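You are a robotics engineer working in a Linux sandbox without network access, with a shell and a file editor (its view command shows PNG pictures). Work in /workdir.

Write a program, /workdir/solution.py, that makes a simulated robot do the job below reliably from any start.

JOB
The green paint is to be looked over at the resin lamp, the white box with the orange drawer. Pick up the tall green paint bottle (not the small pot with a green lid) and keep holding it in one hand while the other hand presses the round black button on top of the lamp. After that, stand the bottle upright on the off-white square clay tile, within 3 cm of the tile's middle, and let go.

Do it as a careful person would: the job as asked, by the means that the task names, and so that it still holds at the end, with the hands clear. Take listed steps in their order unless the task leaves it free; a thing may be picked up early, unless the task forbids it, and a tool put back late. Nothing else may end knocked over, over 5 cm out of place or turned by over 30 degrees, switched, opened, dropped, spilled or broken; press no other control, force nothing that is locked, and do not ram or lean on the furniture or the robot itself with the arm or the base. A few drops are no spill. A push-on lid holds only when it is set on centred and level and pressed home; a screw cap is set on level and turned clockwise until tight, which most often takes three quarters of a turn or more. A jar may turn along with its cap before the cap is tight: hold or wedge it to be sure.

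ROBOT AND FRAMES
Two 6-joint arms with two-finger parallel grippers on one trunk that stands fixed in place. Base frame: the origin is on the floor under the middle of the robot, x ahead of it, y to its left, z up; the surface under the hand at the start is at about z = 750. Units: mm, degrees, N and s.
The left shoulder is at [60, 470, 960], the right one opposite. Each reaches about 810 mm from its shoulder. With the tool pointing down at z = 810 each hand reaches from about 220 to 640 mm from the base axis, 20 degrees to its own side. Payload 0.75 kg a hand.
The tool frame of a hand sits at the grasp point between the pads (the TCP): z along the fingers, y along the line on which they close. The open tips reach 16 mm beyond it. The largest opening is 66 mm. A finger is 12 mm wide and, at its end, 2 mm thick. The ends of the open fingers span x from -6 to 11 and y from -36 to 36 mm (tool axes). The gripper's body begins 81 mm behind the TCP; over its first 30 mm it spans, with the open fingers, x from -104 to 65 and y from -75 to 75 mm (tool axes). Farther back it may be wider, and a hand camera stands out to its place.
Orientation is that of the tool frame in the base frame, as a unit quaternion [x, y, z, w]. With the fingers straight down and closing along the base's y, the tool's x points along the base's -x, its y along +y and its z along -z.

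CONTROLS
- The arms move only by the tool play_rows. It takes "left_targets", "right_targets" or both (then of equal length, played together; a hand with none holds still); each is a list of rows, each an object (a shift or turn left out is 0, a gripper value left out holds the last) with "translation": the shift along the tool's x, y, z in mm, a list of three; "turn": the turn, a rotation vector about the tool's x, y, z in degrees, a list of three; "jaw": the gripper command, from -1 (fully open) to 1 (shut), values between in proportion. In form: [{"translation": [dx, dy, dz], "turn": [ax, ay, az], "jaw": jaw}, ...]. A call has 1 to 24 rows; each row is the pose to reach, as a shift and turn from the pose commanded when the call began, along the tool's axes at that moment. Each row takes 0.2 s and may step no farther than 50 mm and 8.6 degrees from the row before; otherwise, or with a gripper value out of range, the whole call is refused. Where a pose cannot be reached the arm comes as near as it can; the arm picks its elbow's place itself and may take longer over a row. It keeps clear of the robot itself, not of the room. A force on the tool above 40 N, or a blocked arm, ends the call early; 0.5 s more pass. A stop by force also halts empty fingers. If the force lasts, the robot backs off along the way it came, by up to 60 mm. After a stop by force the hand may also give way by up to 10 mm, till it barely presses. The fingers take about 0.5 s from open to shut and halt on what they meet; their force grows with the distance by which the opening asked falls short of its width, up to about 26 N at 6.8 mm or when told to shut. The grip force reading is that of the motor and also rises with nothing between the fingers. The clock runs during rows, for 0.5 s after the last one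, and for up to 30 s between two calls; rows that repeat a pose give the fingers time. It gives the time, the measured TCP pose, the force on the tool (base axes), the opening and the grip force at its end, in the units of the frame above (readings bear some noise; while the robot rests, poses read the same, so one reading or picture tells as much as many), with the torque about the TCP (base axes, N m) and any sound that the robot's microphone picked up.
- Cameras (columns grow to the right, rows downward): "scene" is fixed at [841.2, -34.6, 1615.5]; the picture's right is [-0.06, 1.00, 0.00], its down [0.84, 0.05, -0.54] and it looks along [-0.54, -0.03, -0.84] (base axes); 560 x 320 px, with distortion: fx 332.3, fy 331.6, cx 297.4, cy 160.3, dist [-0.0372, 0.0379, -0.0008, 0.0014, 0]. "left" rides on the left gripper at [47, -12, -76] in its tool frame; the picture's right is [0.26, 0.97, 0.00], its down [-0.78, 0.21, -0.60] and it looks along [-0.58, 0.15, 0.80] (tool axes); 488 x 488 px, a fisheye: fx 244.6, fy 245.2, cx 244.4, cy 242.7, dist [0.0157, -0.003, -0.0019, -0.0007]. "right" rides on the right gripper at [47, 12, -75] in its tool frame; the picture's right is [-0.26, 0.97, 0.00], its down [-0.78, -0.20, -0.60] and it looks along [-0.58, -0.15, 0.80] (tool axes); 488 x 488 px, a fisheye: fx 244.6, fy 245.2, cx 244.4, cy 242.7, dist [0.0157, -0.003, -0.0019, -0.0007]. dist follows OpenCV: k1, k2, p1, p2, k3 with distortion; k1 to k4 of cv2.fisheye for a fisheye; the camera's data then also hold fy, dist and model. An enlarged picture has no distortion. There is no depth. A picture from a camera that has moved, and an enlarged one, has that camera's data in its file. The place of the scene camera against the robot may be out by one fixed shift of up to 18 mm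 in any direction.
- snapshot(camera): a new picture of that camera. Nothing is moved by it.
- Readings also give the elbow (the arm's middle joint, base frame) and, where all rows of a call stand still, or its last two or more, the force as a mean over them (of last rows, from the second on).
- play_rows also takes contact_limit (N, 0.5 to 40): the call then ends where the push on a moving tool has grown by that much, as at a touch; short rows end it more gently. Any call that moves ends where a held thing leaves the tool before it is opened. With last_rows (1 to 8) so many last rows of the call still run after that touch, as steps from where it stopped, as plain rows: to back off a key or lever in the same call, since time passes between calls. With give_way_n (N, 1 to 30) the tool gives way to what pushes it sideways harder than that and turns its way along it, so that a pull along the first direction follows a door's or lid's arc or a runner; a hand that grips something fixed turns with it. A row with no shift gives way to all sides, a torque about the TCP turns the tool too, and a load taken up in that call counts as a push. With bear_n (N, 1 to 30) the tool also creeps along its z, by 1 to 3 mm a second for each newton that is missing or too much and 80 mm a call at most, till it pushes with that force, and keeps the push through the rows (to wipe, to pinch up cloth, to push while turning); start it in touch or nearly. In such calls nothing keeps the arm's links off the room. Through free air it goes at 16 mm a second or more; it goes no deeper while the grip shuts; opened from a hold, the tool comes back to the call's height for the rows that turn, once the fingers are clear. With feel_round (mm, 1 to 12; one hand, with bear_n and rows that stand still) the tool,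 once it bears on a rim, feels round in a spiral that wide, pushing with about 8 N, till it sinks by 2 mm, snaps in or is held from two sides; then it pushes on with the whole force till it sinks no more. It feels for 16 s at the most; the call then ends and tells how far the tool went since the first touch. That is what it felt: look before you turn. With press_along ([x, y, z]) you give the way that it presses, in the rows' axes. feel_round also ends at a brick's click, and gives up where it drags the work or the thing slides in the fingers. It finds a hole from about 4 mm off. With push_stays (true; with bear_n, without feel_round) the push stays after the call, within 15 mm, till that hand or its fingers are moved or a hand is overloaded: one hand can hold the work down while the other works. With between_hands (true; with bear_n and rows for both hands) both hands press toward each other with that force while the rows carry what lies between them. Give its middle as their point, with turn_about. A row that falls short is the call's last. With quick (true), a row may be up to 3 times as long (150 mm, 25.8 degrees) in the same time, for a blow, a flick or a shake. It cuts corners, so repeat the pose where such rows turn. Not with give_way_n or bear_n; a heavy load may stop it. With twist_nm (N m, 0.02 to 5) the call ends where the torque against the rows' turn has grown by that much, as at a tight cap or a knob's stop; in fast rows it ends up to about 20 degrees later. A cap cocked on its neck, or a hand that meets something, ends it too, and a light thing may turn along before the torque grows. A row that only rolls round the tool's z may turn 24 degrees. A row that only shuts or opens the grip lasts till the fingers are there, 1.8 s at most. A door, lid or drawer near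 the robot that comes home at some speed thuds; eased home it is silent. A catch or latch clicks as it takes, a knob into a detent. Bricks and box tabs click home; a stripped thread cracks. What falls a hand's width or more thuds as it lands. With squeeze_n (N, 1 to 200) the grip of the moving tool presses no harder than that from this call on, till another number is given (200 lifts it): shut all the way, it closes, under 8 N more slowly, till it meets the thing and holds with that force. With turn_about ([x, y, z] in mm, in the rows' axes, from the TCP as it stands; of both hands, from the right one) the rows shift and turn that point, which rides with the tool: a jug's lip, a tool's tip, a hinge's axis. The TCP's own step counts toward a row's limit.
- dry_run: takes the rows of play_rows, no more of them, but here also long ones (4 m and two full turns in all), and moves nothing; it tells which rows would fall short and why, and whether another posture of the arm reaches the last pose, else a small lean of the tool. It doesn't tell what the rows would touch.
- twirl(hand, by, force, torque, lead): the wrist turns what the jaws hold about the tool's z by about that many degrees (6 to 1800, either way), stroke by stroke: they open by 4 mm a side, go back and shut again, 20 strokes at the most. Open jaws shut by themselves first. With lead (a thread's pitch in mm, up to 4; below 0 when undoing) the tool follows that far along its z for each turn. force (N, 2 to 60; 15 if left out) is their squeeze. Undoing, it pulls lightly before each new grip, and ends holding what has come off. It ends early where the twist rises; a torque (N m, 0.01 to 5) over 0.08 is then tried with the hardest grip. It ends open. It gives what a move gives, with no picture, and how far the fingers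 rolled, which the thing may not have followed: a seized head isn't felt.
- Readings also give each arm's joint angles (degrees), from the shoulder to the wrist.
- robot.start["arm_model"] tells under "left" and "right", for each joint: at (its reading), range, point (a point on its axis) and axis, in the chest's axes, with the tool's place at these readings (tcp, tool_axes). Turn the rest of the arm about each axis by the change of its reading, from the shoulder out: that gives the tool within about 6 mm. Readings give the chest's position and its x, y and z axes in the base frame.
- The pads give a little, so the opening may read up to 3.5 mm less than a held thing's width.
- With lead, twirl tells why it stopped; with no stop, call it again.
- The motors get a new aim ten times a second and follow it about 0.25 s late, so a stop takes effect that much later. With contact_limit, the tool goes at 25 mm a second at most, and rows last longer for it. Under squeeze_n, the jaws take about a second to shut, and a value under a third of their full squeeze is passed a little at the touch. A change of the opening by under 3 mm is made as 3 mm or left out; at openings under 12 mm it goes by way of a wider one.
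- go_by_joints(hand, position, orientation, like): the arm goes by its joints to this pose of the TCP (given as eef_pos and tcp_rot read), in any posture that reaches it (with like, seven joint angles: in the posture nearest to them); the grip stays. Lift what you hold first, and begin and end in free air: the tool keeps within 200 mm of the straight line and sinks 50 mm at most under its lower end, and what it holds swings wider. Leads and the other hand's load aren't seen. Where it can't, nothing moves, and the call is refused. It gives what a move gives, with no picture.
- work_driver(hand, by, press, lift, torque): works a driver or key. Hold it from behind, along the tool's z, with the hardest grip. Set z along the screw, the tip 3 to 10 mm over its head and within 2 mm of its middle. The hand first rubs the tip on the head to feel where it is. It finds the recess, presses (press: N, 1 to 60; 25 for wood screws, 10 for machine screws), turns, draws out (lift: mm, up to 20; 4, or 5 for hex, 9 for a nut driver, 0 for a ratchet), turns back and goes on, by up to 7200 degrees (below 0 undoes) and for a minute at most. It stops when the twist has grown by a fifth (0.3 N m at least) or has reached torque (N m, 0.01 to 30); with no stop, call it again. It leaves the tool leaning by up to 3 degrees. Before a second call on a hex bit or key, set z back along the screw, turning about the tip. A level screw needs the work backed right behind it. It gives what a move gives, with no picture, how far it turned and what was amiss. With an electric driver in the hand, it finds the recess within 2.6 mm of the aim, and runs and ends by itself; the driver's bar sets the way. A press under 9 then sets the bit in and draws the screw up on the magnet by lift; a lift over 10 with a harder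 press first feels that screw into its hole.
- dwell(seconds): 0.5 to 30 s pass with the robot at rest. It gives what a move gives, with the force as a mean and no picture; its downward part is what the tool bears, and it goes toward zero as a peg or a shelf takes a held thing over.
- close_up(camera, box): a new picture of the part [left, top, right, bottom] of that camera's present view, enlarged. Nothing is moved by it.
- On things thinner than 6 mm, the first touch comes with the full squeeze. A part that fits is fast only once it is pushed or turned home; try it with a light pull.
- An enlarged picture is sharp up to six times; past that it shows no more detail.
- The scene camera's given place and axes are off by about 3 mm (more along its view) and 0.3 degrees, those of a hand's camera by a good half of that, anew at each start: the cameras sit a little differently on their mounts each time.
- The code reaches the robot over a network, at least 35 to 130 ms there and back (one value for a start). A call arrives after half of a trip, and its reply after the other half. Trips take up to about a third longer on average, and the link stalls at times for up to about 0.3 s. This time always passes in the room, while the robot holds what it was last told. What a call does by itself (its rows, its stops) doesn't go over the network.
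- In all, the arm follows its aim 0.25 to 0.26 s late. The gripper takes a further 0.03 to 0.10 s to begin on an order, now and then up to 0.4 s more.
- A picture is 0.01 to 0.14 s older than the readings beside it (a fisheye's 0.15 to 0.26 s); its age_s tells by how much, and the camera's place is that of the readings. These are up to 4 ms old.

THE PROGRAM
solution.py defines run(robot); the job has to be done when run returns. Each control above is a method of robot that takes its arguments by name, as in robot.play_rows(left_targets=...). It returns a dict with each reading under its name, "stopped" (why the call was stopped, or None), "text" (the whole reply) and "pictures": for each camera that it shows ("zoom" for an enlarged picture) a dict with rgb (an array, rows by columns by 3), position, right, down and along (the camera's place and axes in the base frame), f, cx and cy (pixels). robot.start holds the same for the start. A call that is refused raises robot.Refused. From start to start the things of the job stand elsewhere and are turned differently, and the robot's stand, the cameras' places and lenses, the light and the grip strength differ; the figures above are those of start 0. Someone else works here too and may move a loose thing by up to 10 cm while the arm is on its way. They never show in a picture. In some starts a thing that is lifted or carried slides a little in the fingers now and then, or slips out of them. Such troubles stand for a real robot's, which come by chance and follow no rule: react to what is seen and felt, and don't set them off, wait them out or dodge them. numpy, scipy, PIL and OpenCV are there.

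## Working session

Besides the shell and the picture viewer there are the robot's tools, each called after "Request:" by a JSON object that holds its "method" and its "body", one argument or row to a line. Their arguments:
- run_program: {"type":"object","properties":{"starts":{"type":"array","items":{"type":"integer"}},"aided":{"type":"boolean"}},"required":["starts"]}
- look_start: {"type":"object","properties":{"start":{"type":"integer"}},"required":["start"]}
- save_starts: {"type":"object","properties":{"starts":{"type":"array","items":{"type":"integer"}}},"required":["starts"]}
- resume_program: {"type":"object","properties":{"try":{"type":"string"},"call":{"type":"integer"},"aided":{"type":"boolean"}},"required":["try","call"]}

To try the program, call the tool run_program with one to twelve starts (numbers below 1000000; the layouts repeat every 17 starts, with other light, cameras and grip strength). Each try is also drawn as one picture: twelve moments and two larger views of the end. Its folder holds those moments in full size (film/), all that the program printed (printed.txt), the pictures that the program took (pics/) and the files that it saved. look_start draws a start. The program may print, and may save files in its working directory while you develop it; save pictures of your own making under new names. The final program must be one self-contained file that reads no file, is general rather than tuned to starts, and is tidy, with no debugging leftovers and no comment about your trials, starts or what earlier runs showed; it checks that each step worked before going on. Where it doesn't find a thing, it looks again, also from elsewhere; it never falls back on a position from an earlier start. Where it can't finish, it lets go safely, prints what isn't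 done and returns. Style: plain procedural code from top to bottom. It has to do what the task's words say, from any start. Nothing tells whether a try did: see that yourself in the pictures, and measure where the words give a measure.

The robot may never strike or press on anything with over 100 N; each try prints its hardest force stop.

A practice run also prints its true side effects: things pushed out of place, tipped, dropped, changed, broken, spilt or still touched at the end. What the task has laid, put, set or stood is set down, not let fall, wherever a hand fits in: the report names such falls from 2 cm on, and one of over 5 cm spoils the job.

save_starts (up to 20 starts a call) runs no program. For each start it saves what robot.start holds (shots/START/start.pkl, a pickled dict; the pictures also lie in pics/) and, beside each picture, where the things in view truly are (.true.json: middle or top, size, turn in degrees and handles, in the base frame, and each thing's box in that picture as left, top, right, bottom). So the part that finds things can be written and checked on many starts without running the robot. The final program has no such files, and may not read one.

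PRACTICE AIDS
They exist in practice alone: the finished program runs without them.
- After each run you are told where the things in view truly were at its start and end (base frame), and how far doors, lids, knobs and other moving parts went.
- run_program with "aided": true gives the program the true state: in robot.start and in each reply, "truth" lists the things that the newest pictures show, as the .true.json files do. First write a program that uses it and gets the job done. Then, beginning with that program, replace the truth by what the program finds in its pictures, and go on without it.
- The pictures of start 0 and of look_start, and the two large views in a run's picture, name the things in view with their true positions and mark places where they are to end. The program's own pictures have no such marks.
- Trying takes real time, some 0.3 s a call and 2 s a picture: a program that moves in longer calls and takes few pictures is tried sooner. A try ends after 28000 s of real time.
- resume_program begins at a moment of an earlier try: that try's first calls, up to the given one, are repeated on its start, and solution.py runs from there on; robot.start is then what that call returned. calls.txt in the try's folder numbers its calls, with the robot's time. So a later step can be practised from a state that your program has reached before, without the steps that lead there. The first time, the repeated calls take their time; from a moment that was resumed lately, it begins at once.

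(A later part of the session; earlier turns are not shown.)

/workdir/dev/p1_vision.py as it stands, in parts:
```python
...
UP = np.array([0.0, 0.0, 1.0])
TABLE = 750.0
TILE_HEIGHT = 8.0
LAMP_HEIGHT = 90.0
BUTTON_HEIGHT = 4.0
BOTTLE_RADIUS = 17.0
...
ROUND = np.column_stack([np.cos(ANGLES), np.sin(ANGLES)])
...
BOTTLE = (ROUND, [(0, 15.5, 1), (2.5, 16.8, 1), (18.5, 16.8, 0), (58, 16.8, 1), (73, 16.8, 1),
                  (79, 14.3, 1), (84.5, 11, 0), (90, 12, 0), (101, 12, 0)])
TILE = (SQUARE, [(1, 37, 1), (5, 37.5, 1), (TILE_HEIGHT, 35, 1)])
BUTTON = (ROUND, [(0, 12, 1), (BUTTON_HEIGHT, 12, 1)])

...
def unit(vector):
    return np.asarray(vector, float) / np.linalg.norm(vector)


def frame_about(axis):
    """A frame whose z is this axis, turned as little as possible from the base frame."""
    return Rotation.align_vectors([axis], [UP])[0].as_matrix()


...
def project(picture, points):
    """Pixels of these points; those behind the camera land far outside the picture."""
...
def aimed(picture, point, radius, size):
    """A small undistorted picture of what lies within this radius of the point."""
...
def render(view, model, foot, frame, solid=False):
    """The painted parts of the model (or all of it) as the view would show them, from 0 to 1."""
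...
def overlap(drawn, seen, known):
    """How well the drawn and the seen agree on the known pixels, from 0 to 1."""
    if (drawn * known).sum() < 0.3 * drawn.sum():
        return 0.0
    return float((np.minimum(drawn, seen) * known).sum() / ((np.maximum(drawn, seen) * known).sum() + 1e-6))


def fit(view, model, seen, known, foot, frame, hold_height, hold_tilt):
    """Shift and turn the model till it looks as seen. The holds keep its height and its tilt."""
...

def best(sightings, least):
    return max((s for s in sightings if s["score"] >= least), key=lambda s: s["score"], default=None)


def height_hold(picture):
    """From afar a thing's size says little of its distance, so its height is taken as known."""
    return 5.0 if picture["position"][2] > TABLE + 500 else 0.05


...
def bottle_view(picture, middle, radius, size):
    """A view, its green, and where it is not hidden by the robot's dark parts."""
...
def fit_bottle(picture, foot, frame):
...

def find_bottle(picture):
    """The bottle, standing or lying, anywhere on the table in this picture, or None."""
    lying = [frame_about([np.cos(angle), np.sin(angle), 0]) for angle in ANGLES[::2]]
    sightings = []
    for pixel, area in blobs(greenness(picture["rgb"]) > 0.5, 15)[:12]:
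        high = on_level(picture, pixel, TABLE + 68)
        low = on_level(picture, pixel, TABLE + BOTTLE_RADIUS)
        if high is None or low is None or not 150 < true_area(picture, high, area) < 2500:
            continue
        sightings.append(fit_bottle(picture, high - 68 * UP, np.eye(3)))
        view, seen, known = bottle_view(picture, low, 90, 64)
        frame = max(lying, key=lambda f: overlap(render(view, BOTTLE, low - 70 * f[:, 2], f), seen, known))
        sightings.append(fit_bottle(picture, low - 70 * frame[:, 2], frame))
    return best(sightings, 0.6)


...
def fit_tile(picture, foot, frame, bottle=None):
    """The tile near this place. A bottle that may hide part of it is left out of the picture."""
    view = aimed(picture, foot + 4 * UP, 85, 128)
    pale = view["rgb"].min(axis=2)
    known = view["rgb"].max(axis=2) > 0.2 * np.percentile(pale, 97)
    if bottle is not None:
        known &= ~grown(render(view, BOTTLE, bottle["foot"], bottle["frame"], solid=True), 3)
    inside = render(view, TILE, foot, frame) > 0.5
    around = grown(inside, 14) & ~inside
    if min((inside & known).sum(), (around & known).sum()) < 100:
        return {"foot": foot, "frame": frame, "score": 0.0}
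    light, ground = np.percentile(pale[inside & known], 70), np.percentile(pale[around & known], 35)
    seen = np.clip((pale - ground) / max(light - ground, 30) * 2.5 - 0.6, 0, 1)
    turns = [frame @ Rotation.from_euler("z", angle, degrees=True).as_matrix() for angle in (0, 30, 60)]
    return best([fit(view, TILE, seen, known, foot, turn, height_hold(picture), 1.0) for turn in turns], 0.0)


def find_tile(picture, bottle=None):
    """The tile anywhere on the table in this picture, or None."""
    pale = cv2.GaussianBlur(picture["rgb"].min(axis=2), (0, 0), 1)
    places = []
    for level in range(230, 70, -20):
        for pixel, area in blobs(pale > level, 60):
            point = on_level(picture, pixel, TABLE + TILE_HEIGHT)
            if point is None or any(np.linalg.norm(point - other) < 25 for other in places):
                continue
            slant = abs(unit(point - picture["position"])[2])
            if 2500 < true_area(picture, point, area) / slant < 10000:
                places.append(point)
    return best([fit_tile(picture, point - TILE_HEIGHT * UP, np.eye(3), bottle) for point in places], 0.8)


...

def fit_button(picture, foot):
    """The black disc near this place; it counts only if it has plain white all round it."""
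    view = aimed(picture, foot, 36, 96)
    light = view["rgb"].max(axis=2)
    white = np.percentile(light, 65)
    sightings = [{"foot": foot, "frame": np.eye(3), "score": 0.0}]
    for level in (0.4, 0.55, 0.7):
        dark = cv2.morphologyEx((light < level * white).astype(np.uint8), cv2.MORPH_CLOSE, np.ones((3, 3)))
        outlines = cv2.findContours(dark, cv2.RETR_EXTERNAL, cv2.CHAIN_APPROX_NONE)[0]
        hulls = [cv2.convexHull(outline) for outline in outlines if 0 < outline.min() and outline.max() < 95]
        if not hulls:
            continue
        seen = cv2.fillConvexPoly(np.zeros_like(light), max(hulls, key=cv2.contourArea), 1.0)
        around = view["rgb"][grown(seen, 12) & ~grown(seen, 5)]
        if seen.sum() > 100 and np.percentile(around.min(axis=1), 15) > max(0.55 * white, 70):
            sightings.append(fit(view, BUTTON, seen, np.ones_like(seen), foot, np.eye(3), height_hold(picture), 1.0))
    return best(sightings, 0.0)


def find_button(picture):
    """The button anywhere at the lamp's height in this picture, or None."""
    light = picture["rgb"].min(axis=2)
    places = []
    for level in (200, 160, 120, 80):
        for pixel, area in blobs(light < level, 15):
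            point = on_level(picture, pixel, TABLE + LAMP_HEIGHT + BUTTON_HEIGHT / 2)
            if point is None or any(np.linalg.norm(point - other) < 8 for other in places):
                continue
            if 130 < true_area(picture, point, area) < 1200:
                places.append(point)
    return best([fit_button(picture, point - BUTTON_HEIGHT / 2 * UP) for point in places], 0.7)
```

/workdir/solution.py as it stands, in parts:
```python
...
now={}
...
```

```bash
cd /workdir; python3 - <<'E'
s=open('dev/p1_vision.py').read()
s=s.replace("BUTTON = (ROUND, [(0, 12, 1), (BUTTON_HEIGHT, 12, 1)])","BUTTON = (ROUND, [(0, 10.8, 1), (BUTTON_HEIGHT, 10.8, 1)])\n@@CONSTANTS@@")
s=s.replace("BUTTON_HEIGHT = 4.0","BUTTON_HEIGHT = 4.2")
s=s.replace('''def best(sightings, least):
    return max((s for s in sightings if s["score"] >= least), key=lambda s: s["score"], default=None)
''','''def ranked(sightings, least):
    return sorted((s for s in sightings if s["score"] >= least), key=lambda s: -s["score"])
''')
s=s.replace('''def find_bottle(picture):
    """The bottle, standing or lying, anywhere on the table in this picture, or None."""''','''def spot_bottle(picture):
    """What may be the bottle, standing or lying, anywhere on the table in this picture."""''')
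s=s.replace("return best(sightings, 0.6)","return ranked(sightings, 0.45)")
s=s.replace('''    return best([fit(view, TILE, seen, known, foot, turn, height_hold(picture), 1.0) for turn in turns], 0.0)''','''    return ranked([fit(view, TILE, seen, known, foot, turn, height_hold(picture), 1.0) for turn in turns], 0)[0]''')
s=s.replace('''def find_tile(picture, bottle=None):
    """The tile anywhere on the table in this picture, or None."""''','''def spot_tile(picture, bottle=None):
    """What may be the tile, anywhere on the table in this picture."""''')
s=s.replace("return best([fit_tile(picture, point - TILE_HEIGHT * UP, np.eye(3), bottle) for point in places], 0.8)","return ranked([fit_tile(picture, point - TILE_HEIGHT * UP, np.eye(3), bottle) for point in places], 0.7)")
s=s.replace("def fit_button(picture, foot):","def fit_button(picture, foot, frame):")
s=s.replace('''sightings = [{"foot": foot, "frame": np.eye(3), "score": 0.0}]''','''sightings = [{"foot": foot, "frame": frame, "score": 0.0}]''')
s=s.replace("np.ones_like(seen), foot, np.eye(3), height_hold","np.ones_like(seen), foot, frame, height_hold")
s=s.replace("return best(sightings, 0.0)","return ranked(sightings, 0)[0]")
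s=s.replace('''def find_button(picture):
    """The button anywhere at the lamp's height in this picture, or None."""''','''def spot_button(picture):
    """What may be the button, anywhere at the lamp's height in this picture."""''')
s=s.replace("return best([fit_button(picture, point - BUTTON_HEIGHT / 2 * UP) for point in places], 0.7)","return ranked([fit_button(picture, point - BUTTON_HEIGHT / 2 * UP, np.eye(3)) for point in places], 0.45)")
s=s.replace("@@CONSTANTS@@",'''
SIDE = {"left": 1, "right": -1}
SHOULDER = {"left": np.array([60.0, 470, 960]), "right": np.array([60.0, -470, 960])}
ARM_LENGTH = 606.0                   # shoulder to wrist, stretched
HAND_LENGTH = 200.0                  # wrist to TCP
STAND_FRONT = 200.0                  # below its top, the hand has to stay ahead of the robot's stand
FINGERTIP = np.array([9.0, 0, 16])   # the lowest corner of shut, slanted fingers, in the tool frame
HAND_CORNERS = np.array([[x, y, -81] for x in (-30, 65) for y in (-75, 75)])
GRASP_HEIGHT = 55.0                  # on the bottle, from its foot
LIFT = 70.0

readings = {}    # the robot's latest readings
aims = {}        # each hand's commanded pose, which the soft joints trail
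''')
open('dev/main.py','w').write(s+'''

# ---------------------------------------------------------------- moving

def pose(hand):
    return np.array(readings[hand + "_eef_pos"]), Rotation.from_quat(readings[hand + "_tcp_rot"]).as_matrix()


def angle_between(first, second):
    return np.degrees(np.arccos(np.clip(unit(first) @ unit(second), -1, 1)))


def turn_between(first, second):
    return Rotation.from_matrix(first.T @ second).as_rotvec(degrees=True)


def tool_frame(heading, slant):
    """Fingers slanted from straight down toward the heading, closing level, the camera beneath."""
    return Rotation.from_euler("yz", [180 - slant, heading], degrees=True).as_matrix()


def heading_of(vector):
    return np.degrees(np.arctan2(vector[1], vector[0]))


def strain(hand, position, frame):
    """How far a pose is from an easy one: arm stretched or folded, wrist straight, stand in the way."""
    wrist = position - HAND_LENGTH * frame[:, 2] - SHOULDER[hand]
    span = np.linalg.norm(wrist)
    dip = np.arccos(min(span / ARM_LENGTH, 1)) - np.arcsin(wrist[2] / span)
    bend = angle_between(np.append(unit(wrist[:2]) * np.cos(dip), -np.sin(dip)), frame[:, 2])
    corners = position + HAND_CORNERS @ frame.T
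    crowded = STAND_FRONT - corners[:, 0].min() if corners[:, 2].min() < TABLE + 130 else 0
    return np.maximum([span - 540, (260 - span) / 2, (22 - bend) / 2, bend - 100, crowded], 0).sum()


def command(robot, hand, position, frame, pace=25, jaw=None):
    """Send the hand's command to this pose on a straight line, at pace mm a row, easing in and out."""
    start, axes = aims[hand]
    shift, turn = axes.T @ (position - start), turn_between(axes, frame)
    count = int(np.ceil(max(np.linalg.norm(shift) / pace, np.linalg.norm(turn) / 5, 1)))
    if count > 23:
        halfway = axes @ Rotation.from_rotvec(turn / 2, degrees=True).as_matrix()
        reply = command(robot, hand, (start + position) / 2, halfway, pace, jaw)
        return reply if reply["stopped"] else command(robot, hand, position, frame, pace, jaw)
    parts = np.minimum(np.arange(1, count + 2) / count, 1)
    rows = [{"translation": list(shift * part), "turn": list(turn * part)} for part in (3 - 2 * parts) * parts ** 2]
    if jaw is not None:
        rows = [{**row, "jaw": jaw} for row in rows]
    reply = robot.play_rows(**{hand + "_targets": rows})
    readings.update(reply)
    aims[hand] = pose(hand) if reply["stopped"] else (position, frame)
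    dbg_move(hand, reply)  #D
    return reply


def nudge(robot, hand, position, frame, pace=10):
    """Go on from where the hand is, with the command as far ahead of the hand as it is now."""
    here, axes = pose(hand)
    return command(robot, hand, position + aims[hand][0] - here, frame @ axes.T @ aims[hand][1], pace)


def move(robot, hand, position, frame, pace=25, within=12, jaw=None):
    """Bring the hand to this pose, making up for what the joints trail. True if it got there."""
    reply = command(robot, hand, position, frame, pace, jaw)
    for tries_left in (2, 1, 0):
        here, axes = pose(hand)
        if np.linalg.norm(here - position) < within and np.linalg.norm(turn_between(axes, frame)) < 5:
            return True
        if not tries_left or np.linalg.norm(aims[hand][0] - here) > 45 or "left the tool" in str(reply["stopped"]):
            return False
        reply = nudge(robot, hand, position, frame, min(pace, 15))


def travel(robot, hand, position, frame):
    """A long move in free air. For a wide turn the hand first goes up and then goes by its joints."""
    if np.linalg.norm(turn_between(pose(hand)[1], frame)) < 125 and move(robot, hand, position, frame, within=20):
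        return True
    here, axes = pose(hand)
    move(robot, hand, np.append(here[:2], max(here[2], TABLE + 220)), axes, within=25)
    above = np.append(position[:2], max(position[2], TABLE + 220))
    usual = readings[hand + "_joint angles"][:4] + [0, 125, 0]
    try:
        readings.update(robot.go_by_joints(hand=hand, position=list(above), like=usual,
                                           orientation=list(Rotation.from_matrix(frame).as_quat())))
    except robot.Refused as refusal:
        dbg("refused", refusal)  #D
        return False
    aims[hand] = pose(hand) if readings["stopped"] else (above, frame)
    dbg_move(hand, readings)  #D
    return move(robot, hand, position, frame, within=20)


def set_jaw(robot, hand, jaw):
    readings.update(robot.play_rows(**{hand + "_targets": [{"jaw": jaw}]}))
    if readings["stopped"]:
        aims[hand] = pose(hand)
    dbg_move(hand, readings)  #D


def withdraw(robot, hand, distance):
    """Draw the open fingers back the way they point, and a little upward."""
    here, axes = pose(hand)
    move(robot, hand, here - distance * axes[:, 2] + 15 * UP, axes, pace=15, within=25)


def park(robot, hand):
    """Put the hand high up on its own side, clear of the work and of the scene camera's view."""
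    here, axes = pose(hand)
    if here[2] < TABLE + 190:
        move(robot, hand, np.append(here[:2], TABLE + 220), axes, within=25)
    travel(robot, hand, np.array([350, 420 * SIDE[hand], TABLE + 330]), tool_frame(-10 * SIDE[hand], 10))


def holds(hand):
    return 10 < readings[hand + "_width"] < 45


# ---------------------------------------------------------------- looking

def snapshot(robot, camera):
    return robot.snapshot(camera=camera)["pictures"][camera]


def look(robot, camera, spot, refit, least):
    """Look for a thing with one camera, and check from a close-up what is too far to be sure of."""
    picture = snapshot(robot, camera)
    for thing in spot(picture)[:3]:
        dbg_see("guess " + spot.__name__, thing)  #D
        middle = thing["foot"] + 30 * thing["frame"][:, 2]
        distance = np.linalg.norm(middle - picture["position"])
        if distance > 300:
            pixel, half = project(picture, middle)[0], 100 * picture["f"] / distance
            box = np.clip([pixel - half, pixel + half], 0, picture["rgb"].shape[1::-1]).astype(int)
            if min(box[1] - box[0]) < half / 2:
                continue
            enlarged = robot.close_up(camera=camera, box=box.ravel().tolist())["pictures"]["zoom"]
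            thing = refit(enlarged, thing["foot"], thing["frame"])
            dbg_see("  close-up", thing)  #D
        if thing["score"] >= least:
            return thing
    return None


def search(robot, spot, refit, least):
    """Look with the scene camera; failing that, move the free hands aside and look with them too."""
    thing = look(robot, "scene", spot, refit, least)
    for hand in ("right", "left"):
        if thing is not None or holds(hand):
            continue
        park(robot, hand)
        thing = look(robot, "scene", spot, refit, least)
    for hand, x, y in (("right", 420, 230), ("left", 330, 100), ("right", 270, 160), ("right", 520, 330)):
        if thing is not None or holds(hand):
            continue
        travel(robot, hand, np.array([x, y * SIDE[hand], TABLE + 330]), tool_frame(-20 * SIDE[hand], 0))
        thing = look(robot, hand, spot, refit, least)
        park(robot, hand)
    return thing


def look_in_hand(hand, picture):
    """The held bottle, wherever it has slid or swung to between the fingers, or None."""
    here, axes = pose(hand)
    view, seen, known = bottle_view(picture, here + 15 * axes[:, 0], 90, 64)
    frames = [frame_about(axes @ tool_frame(0, slant)[2]) for slant in range(5, 100, 10)]
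    guesses = [(here - height * frame[:, 2], frame) for frame in frames for height in range(35, 100, 8)]
    guesses.sort(key=lambda guess: -overlap(render(view, BOTTLE, *guess), seen, known))
    found = ranked([fit_bottle(picture, *guess) for guess in guesses[:2]], 0.7)
    dbg_see("held", found[0] if found else None, hand)  #D
    return found[0] if found and holds(hand) else None


def upright(bottle):
    return angle_between(bottle["frame"][:, 2], UP) < 25


# ---------------------------------------------------------------- picking up

def plan_grasp(hand, bottle):
    """The easiest way to take the bottle round its waist: its strain and the hand's frame."""
    axis = bottle["frame"][:, 2]
    waist = bottle["foot"] + GRASP_HEIGHT * axis
    options = []
    if upright(bottle):
        outward = heading_of(waist - SHOULDER[hand])
        for slant in range(20, 66, 5):
            for swing in range(10, 56, 5):
                frame = tool_frame(outward - SIDE[hand] * swing, slant)
                options.append((0.2 * abs(slant - 50) + 0.05 * abs(swing - 25), frame))
    else:
        for slant in (55, 60, 65):
            frame = tool_frame(heading_of(axis), slant - 90)
            options.append((0.2 * abs(slant - 60), frame))
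    return min(((cost + max(strain(hand, waist - back * frame[:, 2], frame) for back in (0, 130)), frame)
                for cost, frame in options), key=lambda option: option[0])


def square_to(bottle, frame):
    """The frame, rolled about the fingers so that they close square to the bottle."""
    across = unit(np.cross(bottle["frame"][:, 2], frame[:, 2]))
    return np.column_stack([np.cross(across, frame[:, 2]), across, frame[:, 2]])


def close_in(robot, hand, bottle, frame):
    """Step the open fingers round the bottle, looking at each step. None if it is not where it was."""
    end = -2 if upright(bottle) else 7
    for back in (75, 35, end, end, end, end):
        frame = square_to(bottle, frame)
        waist = bottle["foot"] + GRASP_HEIGHT * bottle["frame"][:, 2]
        nudge(robot, hand, waist - back * frame[:, 2], frame)
        bottle = fit_bottle(snapshot(robot, hand), bottle["foot"], bottle["frame"])
        dbg_see("bottle", bottle, hand)  #D
        seen_at = bottle["foot"] + GRASP_HEIGHT * bottle["frame"][:, 2]
        if bottle["score"] < 0.72 or np.linalg.norm(seen_at - waist) > 18:
            return None
        here, axes = pose(hand)
        if back == end and np.all(np.abs(axes.T @ (seen_at - here) - [0, 0, end]) < [7, 3.5, 5]):
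            break
    return bottle


def pick_up(robot, hand, bottle):
    """Take the bottle and lift it. Gives the bottle as it was seen just before the grip, or None."""
    set_jaw(robot, hand, -1)
    frame = plan_grasp(hand, bottle)[1]
    waist = bottle["foot"] + GRASP_HEIGHT * bottle["frame"][:, 2]
    if not travel(robot, hand, waist - 140 * frame[:, 2] + 10 * UP, frame):
        return None
    seen = look(robot, hand, spot_bottle, fit_bottle, 0.72)
    if seen is None or np.linalg.norm(seen["foot"] - bottle["foot"]) > 50 or upright(seen) != upright(bottle):
        return None
    seen = close_in(robot, hand, seen, frame)
    if seen is None:
        withdraw(robot, hand, 100)
        return None
    set_jaw(robot, hand, 1)
    if not 27 < readings[hand + "_width"] < 39:
        set_jaw(robot, hand, -1)
        withdraw(robot, hand, 120)
        return None
    here, axes = pose(hand)
    move(robot, hand, here + LIFT * UP, axes, pace=12)
    return seen


# ---------------------------------------------------------------- setting down

def plan_standing(hand, bottle, foot, up):
    """The easiest pose of the hand in which the held bottle stands at foot, along up."""
    here, axes = pose(hand)
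    held_foot = axes.T @ (bottle["foot"] - here)
    level = frame_about(bottle["frame"][:, 2]).T @ axes
    outward = heading_of(foot - SHOULDER[hand])
    options = []
    for swing in range(10, 61, 5):
        turn = Rotation.from_euler("z", outward - SIDE[hand] * swing - heading_of(level[:, 2]), degrees=True)
        frame = frame_about(up) @ turn.as_matrix() @ level
        position = foot - frame @ held_foot
        options.append((strain(hand, position, frame) + 0.05 * abs(swing - 25), position, frame))
    return min(options, key=lambda option: option[0])[1:]


def lower(robot, hand, target, frame):
    """Lower the hand in small steps, keeping above the target, till something bears the bottle."""
    heights = [pose(hand)[0][2]]
    for _ in range(22):
        here = pose(hand)[0]
        step = np.append(0.6 * (target - here)[:2], -6 if here[2] > target[2] + 14 else -3)
        reply = command(robot, hand, aims[hand][0] + step, aims[hand][1])
        heights.append(pose(hand)[0][2])
        if not holds(hand) or heights[-1] < target[2] - 25:
            return False
        stalled = len(heights) > 3 and heights[-4] - heights[-1] < 2.5
        pushing = heights[-1] - aims[hand][0][2] > 22
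        if stalled and (pushing or (heights[0] - heights[-1] > 4 and heights[-1] < target[2] + 8)):
            return True
    return False


def let_go(robot, hand):
    command(robot, hand, aims[hand][0] + 6 * UP, aims[hand][1])
    set_jaw(robot, hand, -1)
    withdraw(robot, hand, 120)


def stand_on_table(robot, hand, spot, up):
    """Stand the held bottle on the bare table and let go."""
    bottle = look_in_hand(hand, snapshot(robot, hand))
    here, frame = pose(hand)
    target = np.append(here[:2], TABLE + GRASP_HEIGHT)
    if bottle is not None:
        target, frame = plan_standing(hand, bottle, spot, up)
        move(robot, hand, np.append(here[:2], max(here[2], target[2] + 40)), pose(hand)[1], pace=12)
        travel(robot, hand, target + 45 * UP, frame)
    for depth in (0, 25, 50):
        if not holds(hand) or lower(robot, hand, target - depth * UP, frame):
            break
    let_go(robot, hand)


def free_spot(robot, near):
    """A bare place on the table that both hands reach with ease."""
    picture = snapshot(robot, "scene")
    options = []
    for x in range(270, 400, 30):
        for y in range(-150, 1, 30):
            spot = np.array([x, y, TABLE])
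            colours = aimed(picture, spot, 55, 24)["rgb"].reshape(-1, 3)
            clutter = np.ptp(np.percentile(colours, [3, 97], axis=0), axis=0).max() + max(0, 80 - colours[:, 0].mean())
            standing = {"foot": spot, "frame": np.eye(3)}
            options.append((clutter + sum(plan_grasp(hand, standing)[0] for hand in SIDE)
                            + 0.05 * np.linalg.norm(spot - near), spot))
    return min(options, key=lambda option: option[0])[1]


def take_bottle(robot):
    """Get the bottle upright and well gripped in the left hand. Gives the way up as that hand sees it.

    The right hand is kept for the button, but brings the bottle nearer if the left can't reach it.
    """
    for _ in range(8):
        bottle = search(robot, spot_bottle, fit_bottle, 0.7)
        if bottle is None:
            raise RuntimeError("the bottle was not found")
        strains = {hand: plan_grasp(hand, bottle)[0] for hand in SIDE}
        hand = "left" if strains["left"] < max(35, strains["right"]) else "right"
        dbg("take", hand, strains)  #D
        if hand == "right":
            park(robot, "left")
            spot = free_spot(robot, bottle["foot"])
        seen = pick_up(robot, hand, bottle)
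        if seen is not None:
            up = seen["frame"][:, 2] if upright(seen) else UP
            held = look_in_hand(hand, snapshot(robot, hand))
            if hand == "left" and held is not None and readings["left_width"] > 27:
                if not upright(held):
                    travel(robot, hand, *plan_standing(hand, held, np.append(held["foot"][:2], TABLE + LIFT), up))
                if holds(hand):
                    return up
            if holds(hand):
                stand_on_table(robot, hand, spot if hand == "right" else seen["foot"], up)
            else:
                set_jaw(robot, hand, -1)
                withdraw(robot, hand, 100)
        if hand == "right":
            park(robot, hand)
    raise RuntimeError("the bottle could not be picked up")


# ---------------------------------------------------------------- the button

def push_down(robot, target):
    """Lower the fingertip on the button till it clicks. True if it did with the bottle held."""
    clicked = False
    for _ in range(16):
        here = pose("right")[0]
        if not holds("left") or here[2] < target[2] - 9 or here[2] - aims["right"][0][2] > 32:
            break
        step = np.append(0.7 * (target - here)[:2], -4)
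        reply = command(robot, "right", aims["right"][0] + step, aims["right"][1])
        if clicked:
            break
        clicked = "click" in reply["text"] and holds("left")
    return clicked


def press_button(robot, button):
    """Press the button with the right hand's shut fingertips while the left holds the bottle."""
    for short_by in (2, 5, -2, 2):
        if not holds("left"):
            return False
        outward = heading_of(button["foot"] - SHOULDER["right"])
        frames = [tool_frame(outward, slant) for slant in range(40, 61, 2)]
        frame = min(frames, key=lambda f: strain("right", button["foot"] - f @ FINGERTIP, f))
        offset = BUTTON_HEIGHT * UP - frame @ FINGERTIP - short_by * np.append(unit(frame[:2, 2]), 0)
        move(robot, "right", button["foot"] + offset + 70 * UP - 40 * frame[:, 2], frame, pace=20, jaw=1)
        seen = look(robot, "right", spot_button, fit_button, 0.85)
        for height in (42, 20):
            if seen is None:
                break
            nudge(robot, "right", seen["foot"] + offset + height * UP, frame, pace=7)
            closer = fit_button(snapshot(robot, "right"), seen["foot"], seen["frame"])
            dbg_see("button", closer, "right")  #D
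            if closer["score"] > 0.88 and np.linalg.norm(closer["foot"] - seen["foot"]) < 20:
                seen = closer
            elif height > 30:
                seen = None
        if seen is None:
            park(robot, "right")
            button = search(robot, spot_button, fit_button, 0.85) or button
            continue
        clicked = push_down(robot, seen["foot"] + offset)
        dbg_glow(robot)  #D
        command(robot, "right", pose("right")[0] + 80 * UP, frame, pace=30)
        dbg_glow(robot)  #D
        if clicked:
            return True
    if holds("left"):
        raise RuntimeError("the button did not click")
    return False


# ---------------------------------------------------------------- the tile

def stand_on_tile(robot, tile, up):
    """Stand the held bottle on the middle of the tile and let go. False if the bottle is lost."""
    for _ in range(5):
        tile = look(robot, "scene", spot_tile, fit_tile, 0.9) or tile
        bottle = look_in_hand("left", snapshot(robot, "left"))
        if bottle is None:
            return False

        # Hold the bottle beside the tile, where it hides nothing of it from the hand's camera.
        position, frame = plan_standing("left", bottle, tile["foot"] + TILE_HEIGHT * UP, up)
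        aside = frame[:, 1] * (1 if tile["foot"][0] < 330 else -1)
        if not move(robot, "left", position + 55 * aside - 50 * np.append(unit(frame[:2, 2]), 0) + 55 * UP, frame,
                    pace=15, within=15):
            continue
        picture = snapshot(robot, "left")
        bottle = look_in_hand("left", picture)
        found = ranked([fit_tile(picture, guess["foot"], frame_about(up), bottle)
                        for guess in spot_tile(picture, bottle)[:2] + [tile]], 0.9)
        dbg_see("tile", found[0] if found else None, "left")  #D
        if bottle is None or not found:
            tile = search(robot, spot_tile, fit_tile, 0.9) or tile
            continue
        tile = found[0]

        # Come down over its middle, looking at both again at each step.
        for height in (35, 16):
            position, frame = plan_standing("left", bottle, tile["foot"] + TILE_HEIGHT * up, up)
            nudge(robot, "left", position + height * up, frame)
            picture = snapshot(robot, "left")
            bottle = look_in_hand("left", picture)
            closer = fit_tile(picture, tile["foot"], tile["frame"], bottle)
            dbg_see("tile", closer, "left")  #D
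            in_place = bottle is not None and closer["score"] > 0.8 and np.linalg.norm(closer["foot"] - tile["foot"]) < 18
            if not in_place:
                break
            tile = closer
        if in_place and lower(robot, "left", *plan_standing("left", bottle, tile["foot"] + TILE_HEIGHT * up, up)):
            picture = snapshot(robot, "left")
            bottle = look_in_hand("left", picture)
            closer = fit_tile(picture, tile["foot"], tile["frame"], bottle)
            dbg_see("tile", closer, "left")  #D
            if bottle is not None and stands_on(bottle, closer if closer["score"] > 0.8 else tile, 16):
                let_go(robot, "left")
                return True
        here, axes = pose("left")
        move(robot, "left", here + 50 * UP, axes, pace=12)
    if holds("left"):
        raise RuntimeError("the bottle could not be brought onto the tile")
    return False


def stands_on(bottle, tile, within):
    offset = tile["frame"].T @ (bottle["foot"] - tile["foot"])
    tilt = angle_between(bottle["frame"][:, 2], tile["frame"][:, 2])
    dbg("stands_on", offset, round(tilt, 1))  #D
    return np.linalg.norm(offset[:2]) < within and abs(offset[2] - TILE_HEIGHT) < 9 and tilt < 11


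def is_placed(robot):
    """Whether the bottle is seen standing on the tile's middle, by the left hand or else from afar."""
    for camera in ("left", "scene"):
        picture = snapshot(robot, camera)
        for bottle in ranked(spot_bottle(picture), 0.65)[:1]:
            tile = fit_tile(picture, bottle["foot"] - TILE_HEIGHT * UP, np.eye(3), bottle)
            dbg_see("end bottle", bottle); dbg_see("end tile", tile)  #D
            if tile["score"] > 0.85 and stands_on(bottle, tile, 24):
                return True
    return False


# ---------------------------------------------------------------- the job

def run(robot):
    dbg_start(robot)  #D
    readings.update(robot.start)
    aims.update({hand: pose(hand) for hand in SIDE})
    to_do = ["pressing the button with the bottle in hand", "standing the bottle on the tile"]
    try:
        park(robot, "right")
        button = search(robot, spot_button, fit_button, 0.85)
        tile = search(robot, spot_tile, fit_tile, 0.9)
        if button is None or tile is None:
            raise RuntimeError("the button was not found" if button is None else "the tile was not found")
        for _ in range(6):
            up = take_bottle(robot)
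            if len(to_do) == 2:
                if press_button(robot, button):
                    del to_do[0]
                park(robot, "right")
            if len(to_do) == 1 and stand_on_tile(robot, tile, up) and is_placed(robot):
                del to_do[0]
                break
            if holds("left"):
                stand_on_table(robot, "left", np.append(pose("left")[0][:2], TABLE), up)
    except (RuntimeError, robot.Refused) as trouble:
        print("Gave up:", trouble)
    for hand in SIDE:
        if holds(hand):
            stand_on_table(robot, hand, np.append(pose(hand)[0][:2], TABLE), UP)
    here, axes = pose("left")
    move(robot, "left", np.append(here[:2], max(here[2], TABLE + 230)), axes, within=25)
    print("Not done: " + "; ".join(to_do) if to_do else "Done.")
''')
E
cat > dev/dbg.py <<'E'


np.set_printoptions(precision=1, suppress=True, linewidth=200)
def dbg(*a): print(*a)
def dbg_start(robot): pass
def dbg_move(h,r):
    import sys
    f=sys._getframe(1); names=[]
    while f and f.f_code.co_name!='run': names.append(f.f_code.co_name); f=f.f_back
    names=[n for n in names if n not in('command',)][:3][::-1]
    q,Q=pose(h)
    heard=[l for l in r['text'].split('\n') if l.startswith('heard') or 'short' in l]
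    print('>'.join(names),h[0],r['clock'],q,'lag',aims[h][0]-q,'F',np.int32(r[h+'_ft_force']),'w',r['left_width'],'J',np.int32(r[h+'_joint angles'])[[0,1,3,4,5,6]],('STOP '+r['stopped'][:90]) if r['stopped'] else '',*[x[:120] for x in heard])
def dbg_see(n,s,h=None):
    if s is None: print('   ',n,None); return
    print('   ',n,s['foot'],'axis',np.degrees(s['frame'][:2,2]),round(s['score'],2),'' if h is None else f"tool {pose(h)[1].T@(s['foot']-pose(h)[0])}")
def dbg_glow(robot):
    r=robot.snapshot(camera='right'); print('    glow',[t['now'] for t in r.get('truth',[]) if t['name']=='resin lamp button'])
E
cat > dev/build.sh <<'E'
#!/bin/bash
cd /workdir
if [ "$1" = final ]; then grep -v '#D$' dev/main.py | sed 's/except robot.Refused as refusal:/except robot.Refused:/' > solution.py; else cat dev/main.py dev/dbg.py $2 > solution.py; fi
python3 -c "import ast;ast.parse(open('solution.py').read())" && wc -l solution.py
E
chmod +x dev/build.sh; dev/build.sh; python3 -c "
import solution as S, numpy as np
print(S.tool_frame(0,0),S.tool_frame(0,55),S.tool_frame(0,-30))
for hand,p in [('left',(340,-193)),('left',(354,-176)),('left',(417,25)),('left',(267,-155)),('left',(240,-75)),('left',(340,-230)),('left',(309,113)),('right',(340,-290)),('right',(330,-60))]:
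    c,f=S.plan_grasp(hand,{'foot':np.array([*p,750.]),'frame':np.eye(3)}); print(hand,p,round(c,1),round(S.heading_of(f[:,2])),round(S.angle_between(f[:,2],-S.UP)))
for p in [(685,-130),(685,-180),(635,-80),(635,-130)]:
    b=np.array([*p,840.]); o=S.heading_of(b-S.SHOULDER['right']); print(p,[round(S.strain('right',b-S.tool_frame(o,s)@S.FINGERTIP,S.tool_frame(o,s))) for s in range(40,61,2)])
"
```

```text
809 solution.py
[[-1.  0.  0.]
 [ 0.  1.  0.]
 [-0.  0. -1.]] [[-0.6  0.   0.8]
 [ 0.   1.   0. ]
 [-0.8  0.  -0.6]] [[-0.9  0.  -0.5]
 [ 0.   1.   0. ]
 [ 0.5  0.  -0.9]]
left (340, -193) 14.4 -77 65
left (354, -176) 6.0 -81 65
left (417, 25) 0.0 -76 50
left (267, -155) 0.2 -102 50
left (240, -75) 1.5 -127 50
left (340, -230) 49.3 -78 65
left (309, 113) 0.5 -90 50
right (340, -290) 1.2 83 50
right (330, -60) 0.0 82 50
(685, -130) [42, 36, 29, 24, 18, 14, 11, 8, 7, 9, 11]
(685, -180) [19, 13, 7, 2, 2, 4, 6, 8, 9, 11, 9]
(635, -80) [25, 19, 13, 7, 3, 4, 5, 7, 9, 11, 10]
(635, -130) [0, 0, 1, 2, 4, 6, 8, 9, 11, 9, 7]
```

Request:
{"method": "run_program", "body": {
  "starts": [5],
  "aided": true
}}

```text
start 5: the program ran to its end; ended at 75 s after 66 calls; force stops 0; side effects: none; picture: runs/006_start5/film.png
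truly, at the start (base frame, mm): acrylic paint bottle middle [366.0, 28.0, 799.0], turned 67.0 degrees; resin lamp button middle [635.0, -80.0, 843.0], slid to -0.0 (shut 0.0, open 2.0); dry clay tile middle [266.0, -49.0, 754.0], turned -143.0 degrees; lid middle [366.0, 28.0, 846.0], turned 67.0 degrees; pink polymer clay slab middle [460.0, -170.0, 754.0], turned -84.0 degrees; clay disc middle [461.0, 121.0, 754.0], turned -90.0 degrees; clay disc middle [460.0, 191.0, 754.0], turned -90.0 degrees; rinsing cup middle [525.0, 72.0, 788.0], turned -90.0 degrees; sponge middle [585.0, -165.0, 766.0]; yellow clay ball middle [566.0, 150.0, 763.0]; back roller middle [594.0, -345.0, 855.0], turned to 0.0 degrees (shut 0.0, open 360.0); clay roller crank middle [566.0, -393.0, 874.0], turned to 0.0 degrees (shut 0.0, open 360.0); resin lamp drawer middle [633.0, -30.0, 774.0], slid to 0.0 (shut 0.0, open 100.0); green paint pot lid middle [649.0, 169.0, 779.0], turned -90.0 degrees; resin lamp middle [670.0, -30.0, 795.0], turned -90.0 degrees; green paint pot middle [649.0, 169.0, 765.0], turned -90.0 degrees
truly, at the end (base frame, mm): acrylic paint bottle middle [271.0, -58.0, 807.0], turned 49.0 degrees; resin lamp button middle [635.0, -80.0, 843.0], slid to -0.0 (shut 0.0, open 2.0); dry clay tile middle [266.0, -50.0, 754.0], turned -144.0 degrees; lid middle [271.0, -58.0, 854.0], turned 49.0 degrees; clay disc middle [461.0, 121.0, 754.0], turned -90.0 degrees; clay roller crank middle [566.0, -393.0, 874.0], turned to 0.0 degrees (shut 0.0, open 360.0); rinsing cup middle [525.0, 72.0, 788.0], turned -90.0 degrees; clay disc middle [460.0, 191.0, 754.0], turned -90.0 degrees; pink polymer clay slab middle [460.0, -170.0, 754.0], turned -84.0 degrees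; yellow clay ball middle [566.0, 150.0, 763.0]; resin lamp drawer middle [633.0, -30.0, 774.0], slid to 0.0 (shut 0.0, open 100.0); sponge middle [585.0, -165.0, 766.0]; resin lamp middle [670.0, -30.0, 795.0], turned -90.0 degrees; green paint pot lid middle [649.0, 169.0, 779.0], turned -90.0 degrees; resin pot lid middle [672.0, 109.0, 779.0], turned -90.0 degrees; green paint pot middle [649.0, 169.0, 765.0], turned -90.0 degrees
truly, parts that move: resin lamp button slides from 0 (shut) to 2 (open) mm: -0 at the start, -0 to 1.5 on the way, -0 at the end; back roller turns from 0 (shut) to 360 (open) degrees: 0 at the start, 0 to 0 on the way, 0 at the end; clay roller crank turns from 0 (shut) to 360 (open) degrees: 0 at the start, 0 to 0 on the way, 0 at the end; resin lamp drawer slides from 0 (shut) to 100 (open) mm: 0 at the start, 0 to 0 on the way, 0 at the end
ile [270.3 -47.8 748.1] axis [-4.5 -3.9] 0.97 tool [59.2 -0.6 38.5]
stand_on_tile>nudge l 57.1 [267.6 -57.5 825.1] lag [ 0.4 -3.8 18.1] F [  9 -13  -9] w 32.5 J [  58   37   94   74   32 -106] 
    held [268.5 -50.9 772.4] axis [-2.4 -7. ] 0.86 tool [43.3 -1.7 30.8]
    tile [270.7 -47.  747.7] axis [-5.  -3.9] 0.98 tool [64.4 -1.  44.3]
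stand_on_tile>lower l 58.5 [267.5 -58.6 826.3] lag [ 1.5 -0.8 10.9] F [  7 -11  -5] w 32.5 J [  58   37   95   75   31 -107] 
stand_on_tile>lower l 59.4 [268.6 -57.2 825.7] lag [1.4 0.3 5.5] F [ 6 -7 -1] w 32.5 J [  57   37   95   77   31 -110] 
stand_on_tile>lower l 60.4 [269.7 -57.  825.8] lag [ 0.6  1.8 -0.6] F [ 3 -4  1] w 32.5 J [  57   37   95   78   31 -112] 
stand_on_tile>lower l 61.4 [269.7 -56.2 824.7] lag [ 0.3  2.6 -5.5] F [ 1 -1  4] w 32.5 J [  57   37   96   80   31 -114] 
stand_on_tile>lower l 62.3 [269.9 -55.6 819.6] lag [-0.2  3.1 -6.4] F [1 0 4] w 32.5 J [  57   38   96   81   31 -115] 
stand_on_tile>lower l 63.3 [270.1 -54.2 816.5] lag [-0.9  2.4 -6.3] F [ 2 -2  4] w 32.5 J [  57   38   96   82   31 -116] 
stand_on_tile>lower l 64.3 [270.1 -53.9 813.2] lag [-1.4  2.  -6. ] F [0 0 4] w 32.5 J [  57   38   96   83   31 -117] 
stand_on_tile>lower l 65.2 [270.  -53.6 810.2] lag [-1.9  1.4 -6. ] F [1 0 4] w 32.5 J [  57   39   96   84   31 -118] 
stand_on_tile>lower l 66.2 [270.4 -54.3 809.6] lag [-2.8  1.6 -8.4] F [0 3 7] w 32.5 J [  57   39   96   85   31 -119] 
stand_on_tile>lower l 67.2 [270.5 -55.1 809.6] lag [ -3.6   2.4 -11.4] F [-2  5  9] w 32.5 J [  57   39   96   85   31 -119] 
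stand_on_tile>lower l 68.1 [270.5 -56.1 809.4] lag [ -4.4   3.8 -14.2] F [-1  3 10] w 32.5 J [  57   39   96   86   31 -120] 
    held [272.9 -51.9 756.3] axis [-4.  -4.3] 0.87 tool [43.7 -1.7 30.4]
    tile [268.9 -45.4 746.4] axis [-5.  -3.6] 0.98 tool [54.6 -7.6 32.3]
stands_on [-7.7 -0.7 10. ] 1.2
stand_on_tile>let_go l 69.5 [270.2 -56.  809.3] lag [-4.1  3.7 -8.1] F [ 1 -1  4] w 32.5 J [  57   39   96   86   31 -120] 
stand_on_tile>let_go>set_jaw l 70.4 [269.5 -55.  807.7] lag [-3.4  2.7 -6.5] F [-2  0  4] w 65.8 J [  57   39   96   85   31 -119] 
let_go>withdraw>move l 73.0 [286.1  34.2 889.8] lag [ 0.   0.7 10.6] F [  8 -11  -8] w 65.8 J [  48   20  111   72   38 -111] 
    end bottle [276.3 -52.1 755.4] axis [-4.7 -1. ] 0.91 
    end tile [272.3 -48.3 742.2] axis [-3.3 -0.1] 0.97 
stands_on [ 1.8 -5.8 13. ] 1.7
move l 75.2 [286.6  35.7 965.1] lag [-0.5 -1.5 14.9] F [-1 -1 -8] w 65.8 J [ 48  12 105  56  45 -91] 
Done.
```

```bash
cd /workdir; d=$(ls -d runs/* | tail -1); echo $d; cut -c1-170 $d/printed.txt | head -62
```

```text
runs/006_start5
park>travel>move r 3.2 [ 351.1 -420.6 1077. ] lag [-1.1  0.6  3. ] F [11  3  7] w 66.1 J [  9 -18 106   1  83   0] 
    guess spot_button [627.4 -81.7 840. ] axis [-0.1  0.3] 0.95 
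      close-up [627.7 -81.4 840. ] axis [-0.2  0.5] 0.96 
    guess spot_tile [248.6 -48.  750. ] axis [-1.3  1.7] 0.97 
      close-up [249.7 -48.6 750. ] axis [-2.2  3.2] 0.97 
    guess spot_bottle [352.4  28.7 750. ] axis [-0.5  0.2] 0.82 
      close-up [353.4  27.8 750. ] axis [-0.6  0.6] 0.92 
take left {'left': np.float64(0.0), 'right': np.float64(0.0)}
take_bottle>pick_up>set_jaw l 6.2 [ 322.   148.9 1057. ] lag [-0.2  0.1 -0.6] F [-3  3 -3] w 66.1 J [50 11 76  0 93 50] 
pick_up>travel>move l 10.8 [338.3 132.8 912.2] lag [-1.4  1.6 -7.2] F [ 0 -1  6] w 66.1 J [  36    7  126   82   33 -114] 
    guess spot_bottle [372.4  38.2 745.1] axis [-4.5 -4. ] 0.92 
pick_up>close_in>nudge l 13.7 [357.6  93.4 845.5] lag [ 0.6 -0.6 -4.7] F [-7  7  6] w 66.1 J [  39   23  118   94   31 -132] 
    bottle [366.   38.9 745. ] axis [-4.3 -4.5] 0.91 tool [ 40.9  -2.9 107.1]
pick_up>close_in>nudge l 15.4 [358.5  61.  821.7] lag [ 0.  -0.5 -4.3] F [-6  7  6] w 66.1 J [  43   29  114  101   28 -136] 
    bottle [364.7  39.4 746.4] axis [-4. -4.] 0.9 tool [43.2 -1.9 65.6]
pick_up>close_in>nudge l 17.1 [361.6  33.7 800.1] lag [-0.4 -0.2 -4.5] F [-6  9  6] w 66.1 J [  45   35  108  105   27 -137] 
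    bottle [364.   37.6 746.3] axis [-2.7 -6.8] 0.85 tool [43.7 -1.3 31.7]
take_bottle>pick_up>set_jaw l 19.1 [361.9  33.  800. ] lag [-0.7  0.5 -4.4] F [-5  8  5] w 32.5 J [  45   35  108  105   27 -137] 
take_bottle>pick_up>move l 21.3 [359.6  36.  853.7] lag [ 2.3 -3.  16.3] F [  3  -4 -10] w 32.5 J [  45   27  108   85   26 -115] 
pick_up>move>nudge l 22.4 [362.3  33.5 868.4] lag [ 1.9 -3.5 17.9] F [ 4 -4 -8] w 32.5 J [  45   25  108   85   26 -115] 
    held [364.3  38.1 814.8] axis [-2.4 -7.1] 0.84 tool [43.9 -1.7 31.2]
press_button>move r 27.8 [ 595.5 -103.8  959.6] lag [ 2.5  2.1 -0. ] F [-16 -12   0] w 32.5 J [34 33 70  0 30  0] 
    guess spot_button [640.4 -84.2 827.5] axis [0.4 0.2] 0.94 
press_button>nudge r 31.3 [633.2 -84.8 890.9] lag [ 3.7 -1.5  0.3] F [-22 -12   1] w 32.5 J [33 47 60  2 26 -2] 
    button [636.2 -82.  831.8] axis [0.5 0.2] 0.95 tool [39.7  0.6 43.9]
press_button>nudge r 32.8 [634.1 -84.9 881.3] lag [-0.2 -2.6 -7.4] F [7 4 6] w 32.5 J [33 47 61  2 23 -2] 
    button [634.4 -82.  832.6] axis [0.3 0.3] 0.96 tool [34.4  2.2 34.6]
press_button>push_down r 33.9 [630.8 -87.9 871.2] lag [-0.9 -0.5 -1.3] F [9 5 4] w 32.5 J [33 47 63  1 22 -1] 
press_button>push_down r 34.9 [629.4 -86.6 869.7] lag [-1.2 -0.6 -3.8] F [8 3 4] w 32.5 J [33 47 63  0 21 -1] 
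press_button>push_down r 35.9 [629.6 -85.9 868.5] lag [-2.1 -0.9 -6.6] F [6 2 5] w 32.5 J [33 47 64  0 21  0] 
press_button>push_down r 36.9 [628.6 -85.9 865.4] lag [-2.  -1.1 -7.5] F [5 3 6] w 32.5 J [34 48 64  0 20  0] 
press_button>push_down r 37.8 [627.7 -85.9 861.5] lag [-1.2 -1.2 -7.6] F [5 3 5] w 32.5 J [34 48 64  0 19  0] 
press_button>push_down r 38.8 [627.6 -86.  856.9] lag [-0.7 -1.3 -7. ] F [2 2 5] w 32.5 J [34 48 65  0 19  0] 
press_button>push_down r 39.8 [628.5 -85.6 855.3] lag [-1.  -1.8 -9.4] F [1 2 7] w 32.5 J [34 48 65  0 18  0]  heard: click
press_button>push_down r 40.8 [629.2 -84.6 855.1] lag [ -1.8  -3.1 -13.2] F [2 1 7] w 32.5 J [34 49 65  0 18  0] 
    glow [1.5]
press_button r 42.4 [626.2 -86.6 905.4] lag [ 3.   2.  29.7] F [-4 -2 -9] w 32.5 J [34 45 58  0 32  0] 
    glow [-0.0]
park>move r 43.6 [624.1 -86.9 940.8] lag [ 2.1  0.3 29.2] F [-5 -3 -9] w 32.5 J [34 45 52  0 42  0] 
park>move>nudge r 44.9 [627.2 -84.8 970.1] lag [ 1.1 -1.5 29.1] F [15 10 -1] w 32.5 J [34 43 50  0 42  0] 
park>travel>move r 49.3 [ 352.7 -419.7 1076.8] lag [-2.7 -0.3  3.2] F [11  3  3] w 32.5 J [  9 -18 106   0  82   0] 
    guess spot_tile [248.7 -48.  750. ] axis [-1.3  1.6] 0.97 
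      close-up [249.8 -48.6 750. ] axis [-2.1  3.1] 0.97 
    held [365.9  35.7 822.5] axis [-3.  -6.3] 0.84 tool [44.  -1.5 31.3]
stand_on_tile>move l 52.9 [323.1 -36.9 869.1] lag [-1.6 -1.7 -2.4] F [-12  13   1] w 32.5 J [  48   41   77   57   58 -103] 
    held [324.3 -31.6 815.7] axis [-2.9 -5.1] 0.89 tool [43.7 -2.1 31. ]
    tile [272.1 -51.1 742.6] axis [-3.2 -4.1] 0.97 tool [ 70.5 -37.9 111.4]
stand_on_tile>nudge l 55.8 [267.5 -60.5 817.5] lag [ 0.  -3.8 18.6] F [  8 -13  -8] w 32.5 J [  58   39   92   70   33 -103] 
    held [267.8 -52.4 765. ] axis [-1.8 -8.2] 0.86 tool [43.5 -1.8 30.5]
    tile [270.3 -47.8 748.1] axis [-4.5 -3.9] 0.97 tool [59.2 -0.6 38.5]
stand_on_tile>nudge l 57.1 [267.6 -57.5 825.1] lag [ 0.4 -3.8 18.1] F [  9 -13  -9] w 32.5 J [  58   37   94   74   32 -106] 
    held [268.5 -50.9 772.4] axis [-2.4 -7. ] 0.86 tool [43.3 -1.7 30.8]
    tile [270.7 -47.  747.7] axis [-5.  -3.9] 0.98 tool [64.4 -1.  44.3]
stand_on_tile>lower l 58.5 [267.5 -58.6 826.3] lag [ 1.5 -0.8 10.9] F [  7 -11  -5] w 32.5 J [  58   37   95   75   31 -107] 
stand_on_tile>lower l 59.4 [268.6 -57.2 825.7] lag [1.4 0.3 5.5] F [ 6 -7 -1] w 32.5 J [  57   37   95   77   31 -110] 
stand_on_tile>lower l 60.4 [269.7 -57.  825.8] lag [ 0.6  1.8 -0.6] F [ 3 -4  1] w 32.5 J [  57   37   95   78   31 -112] 
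stand_on_tile>lower l 61.4 [269.7 -56.2 824.7] lag [ 0.3  2.6 -5.5] F [ 1 -1  4] w 32.5 J [  57   37   96   80   31 -114] 
stand_on_tile>lower l 62.3 [269.9 -55.6 819.6] lag [-0.2  3.1 -6.4] F [1 0 4] w 32.5 J [  57   38   96   81   31 -115] 
stand_on_tile>lower l 63.3 [270.1 -54.2 816.5] lag [-0.9  2.4 -6.3] F [ 2 -2  4] w 32.5 J [  57   38   96   82   31 -116] 
stand_on_tile>lower l 64.3 [270.1 -53.9 813.2] lag [-1.4  2.  -6. ] F [0 0 4] w 32.5 J [  57   38   96   83   31 -117] 
stand_on_tile>lower l 65.2 [270.  -53.6 810.2] lag [-1.9  1.4 -6. ] F [1 0 4] w 32.5 J [  57   39   96   84   31 -118] 
stand_on_tile>lower l 66.2 [270.4 -54.3 809.6] lag [-2.8  1.6 -8.4] F [0 3 7] w 32.5 J [  57   39   96   85   31 -119] 
```

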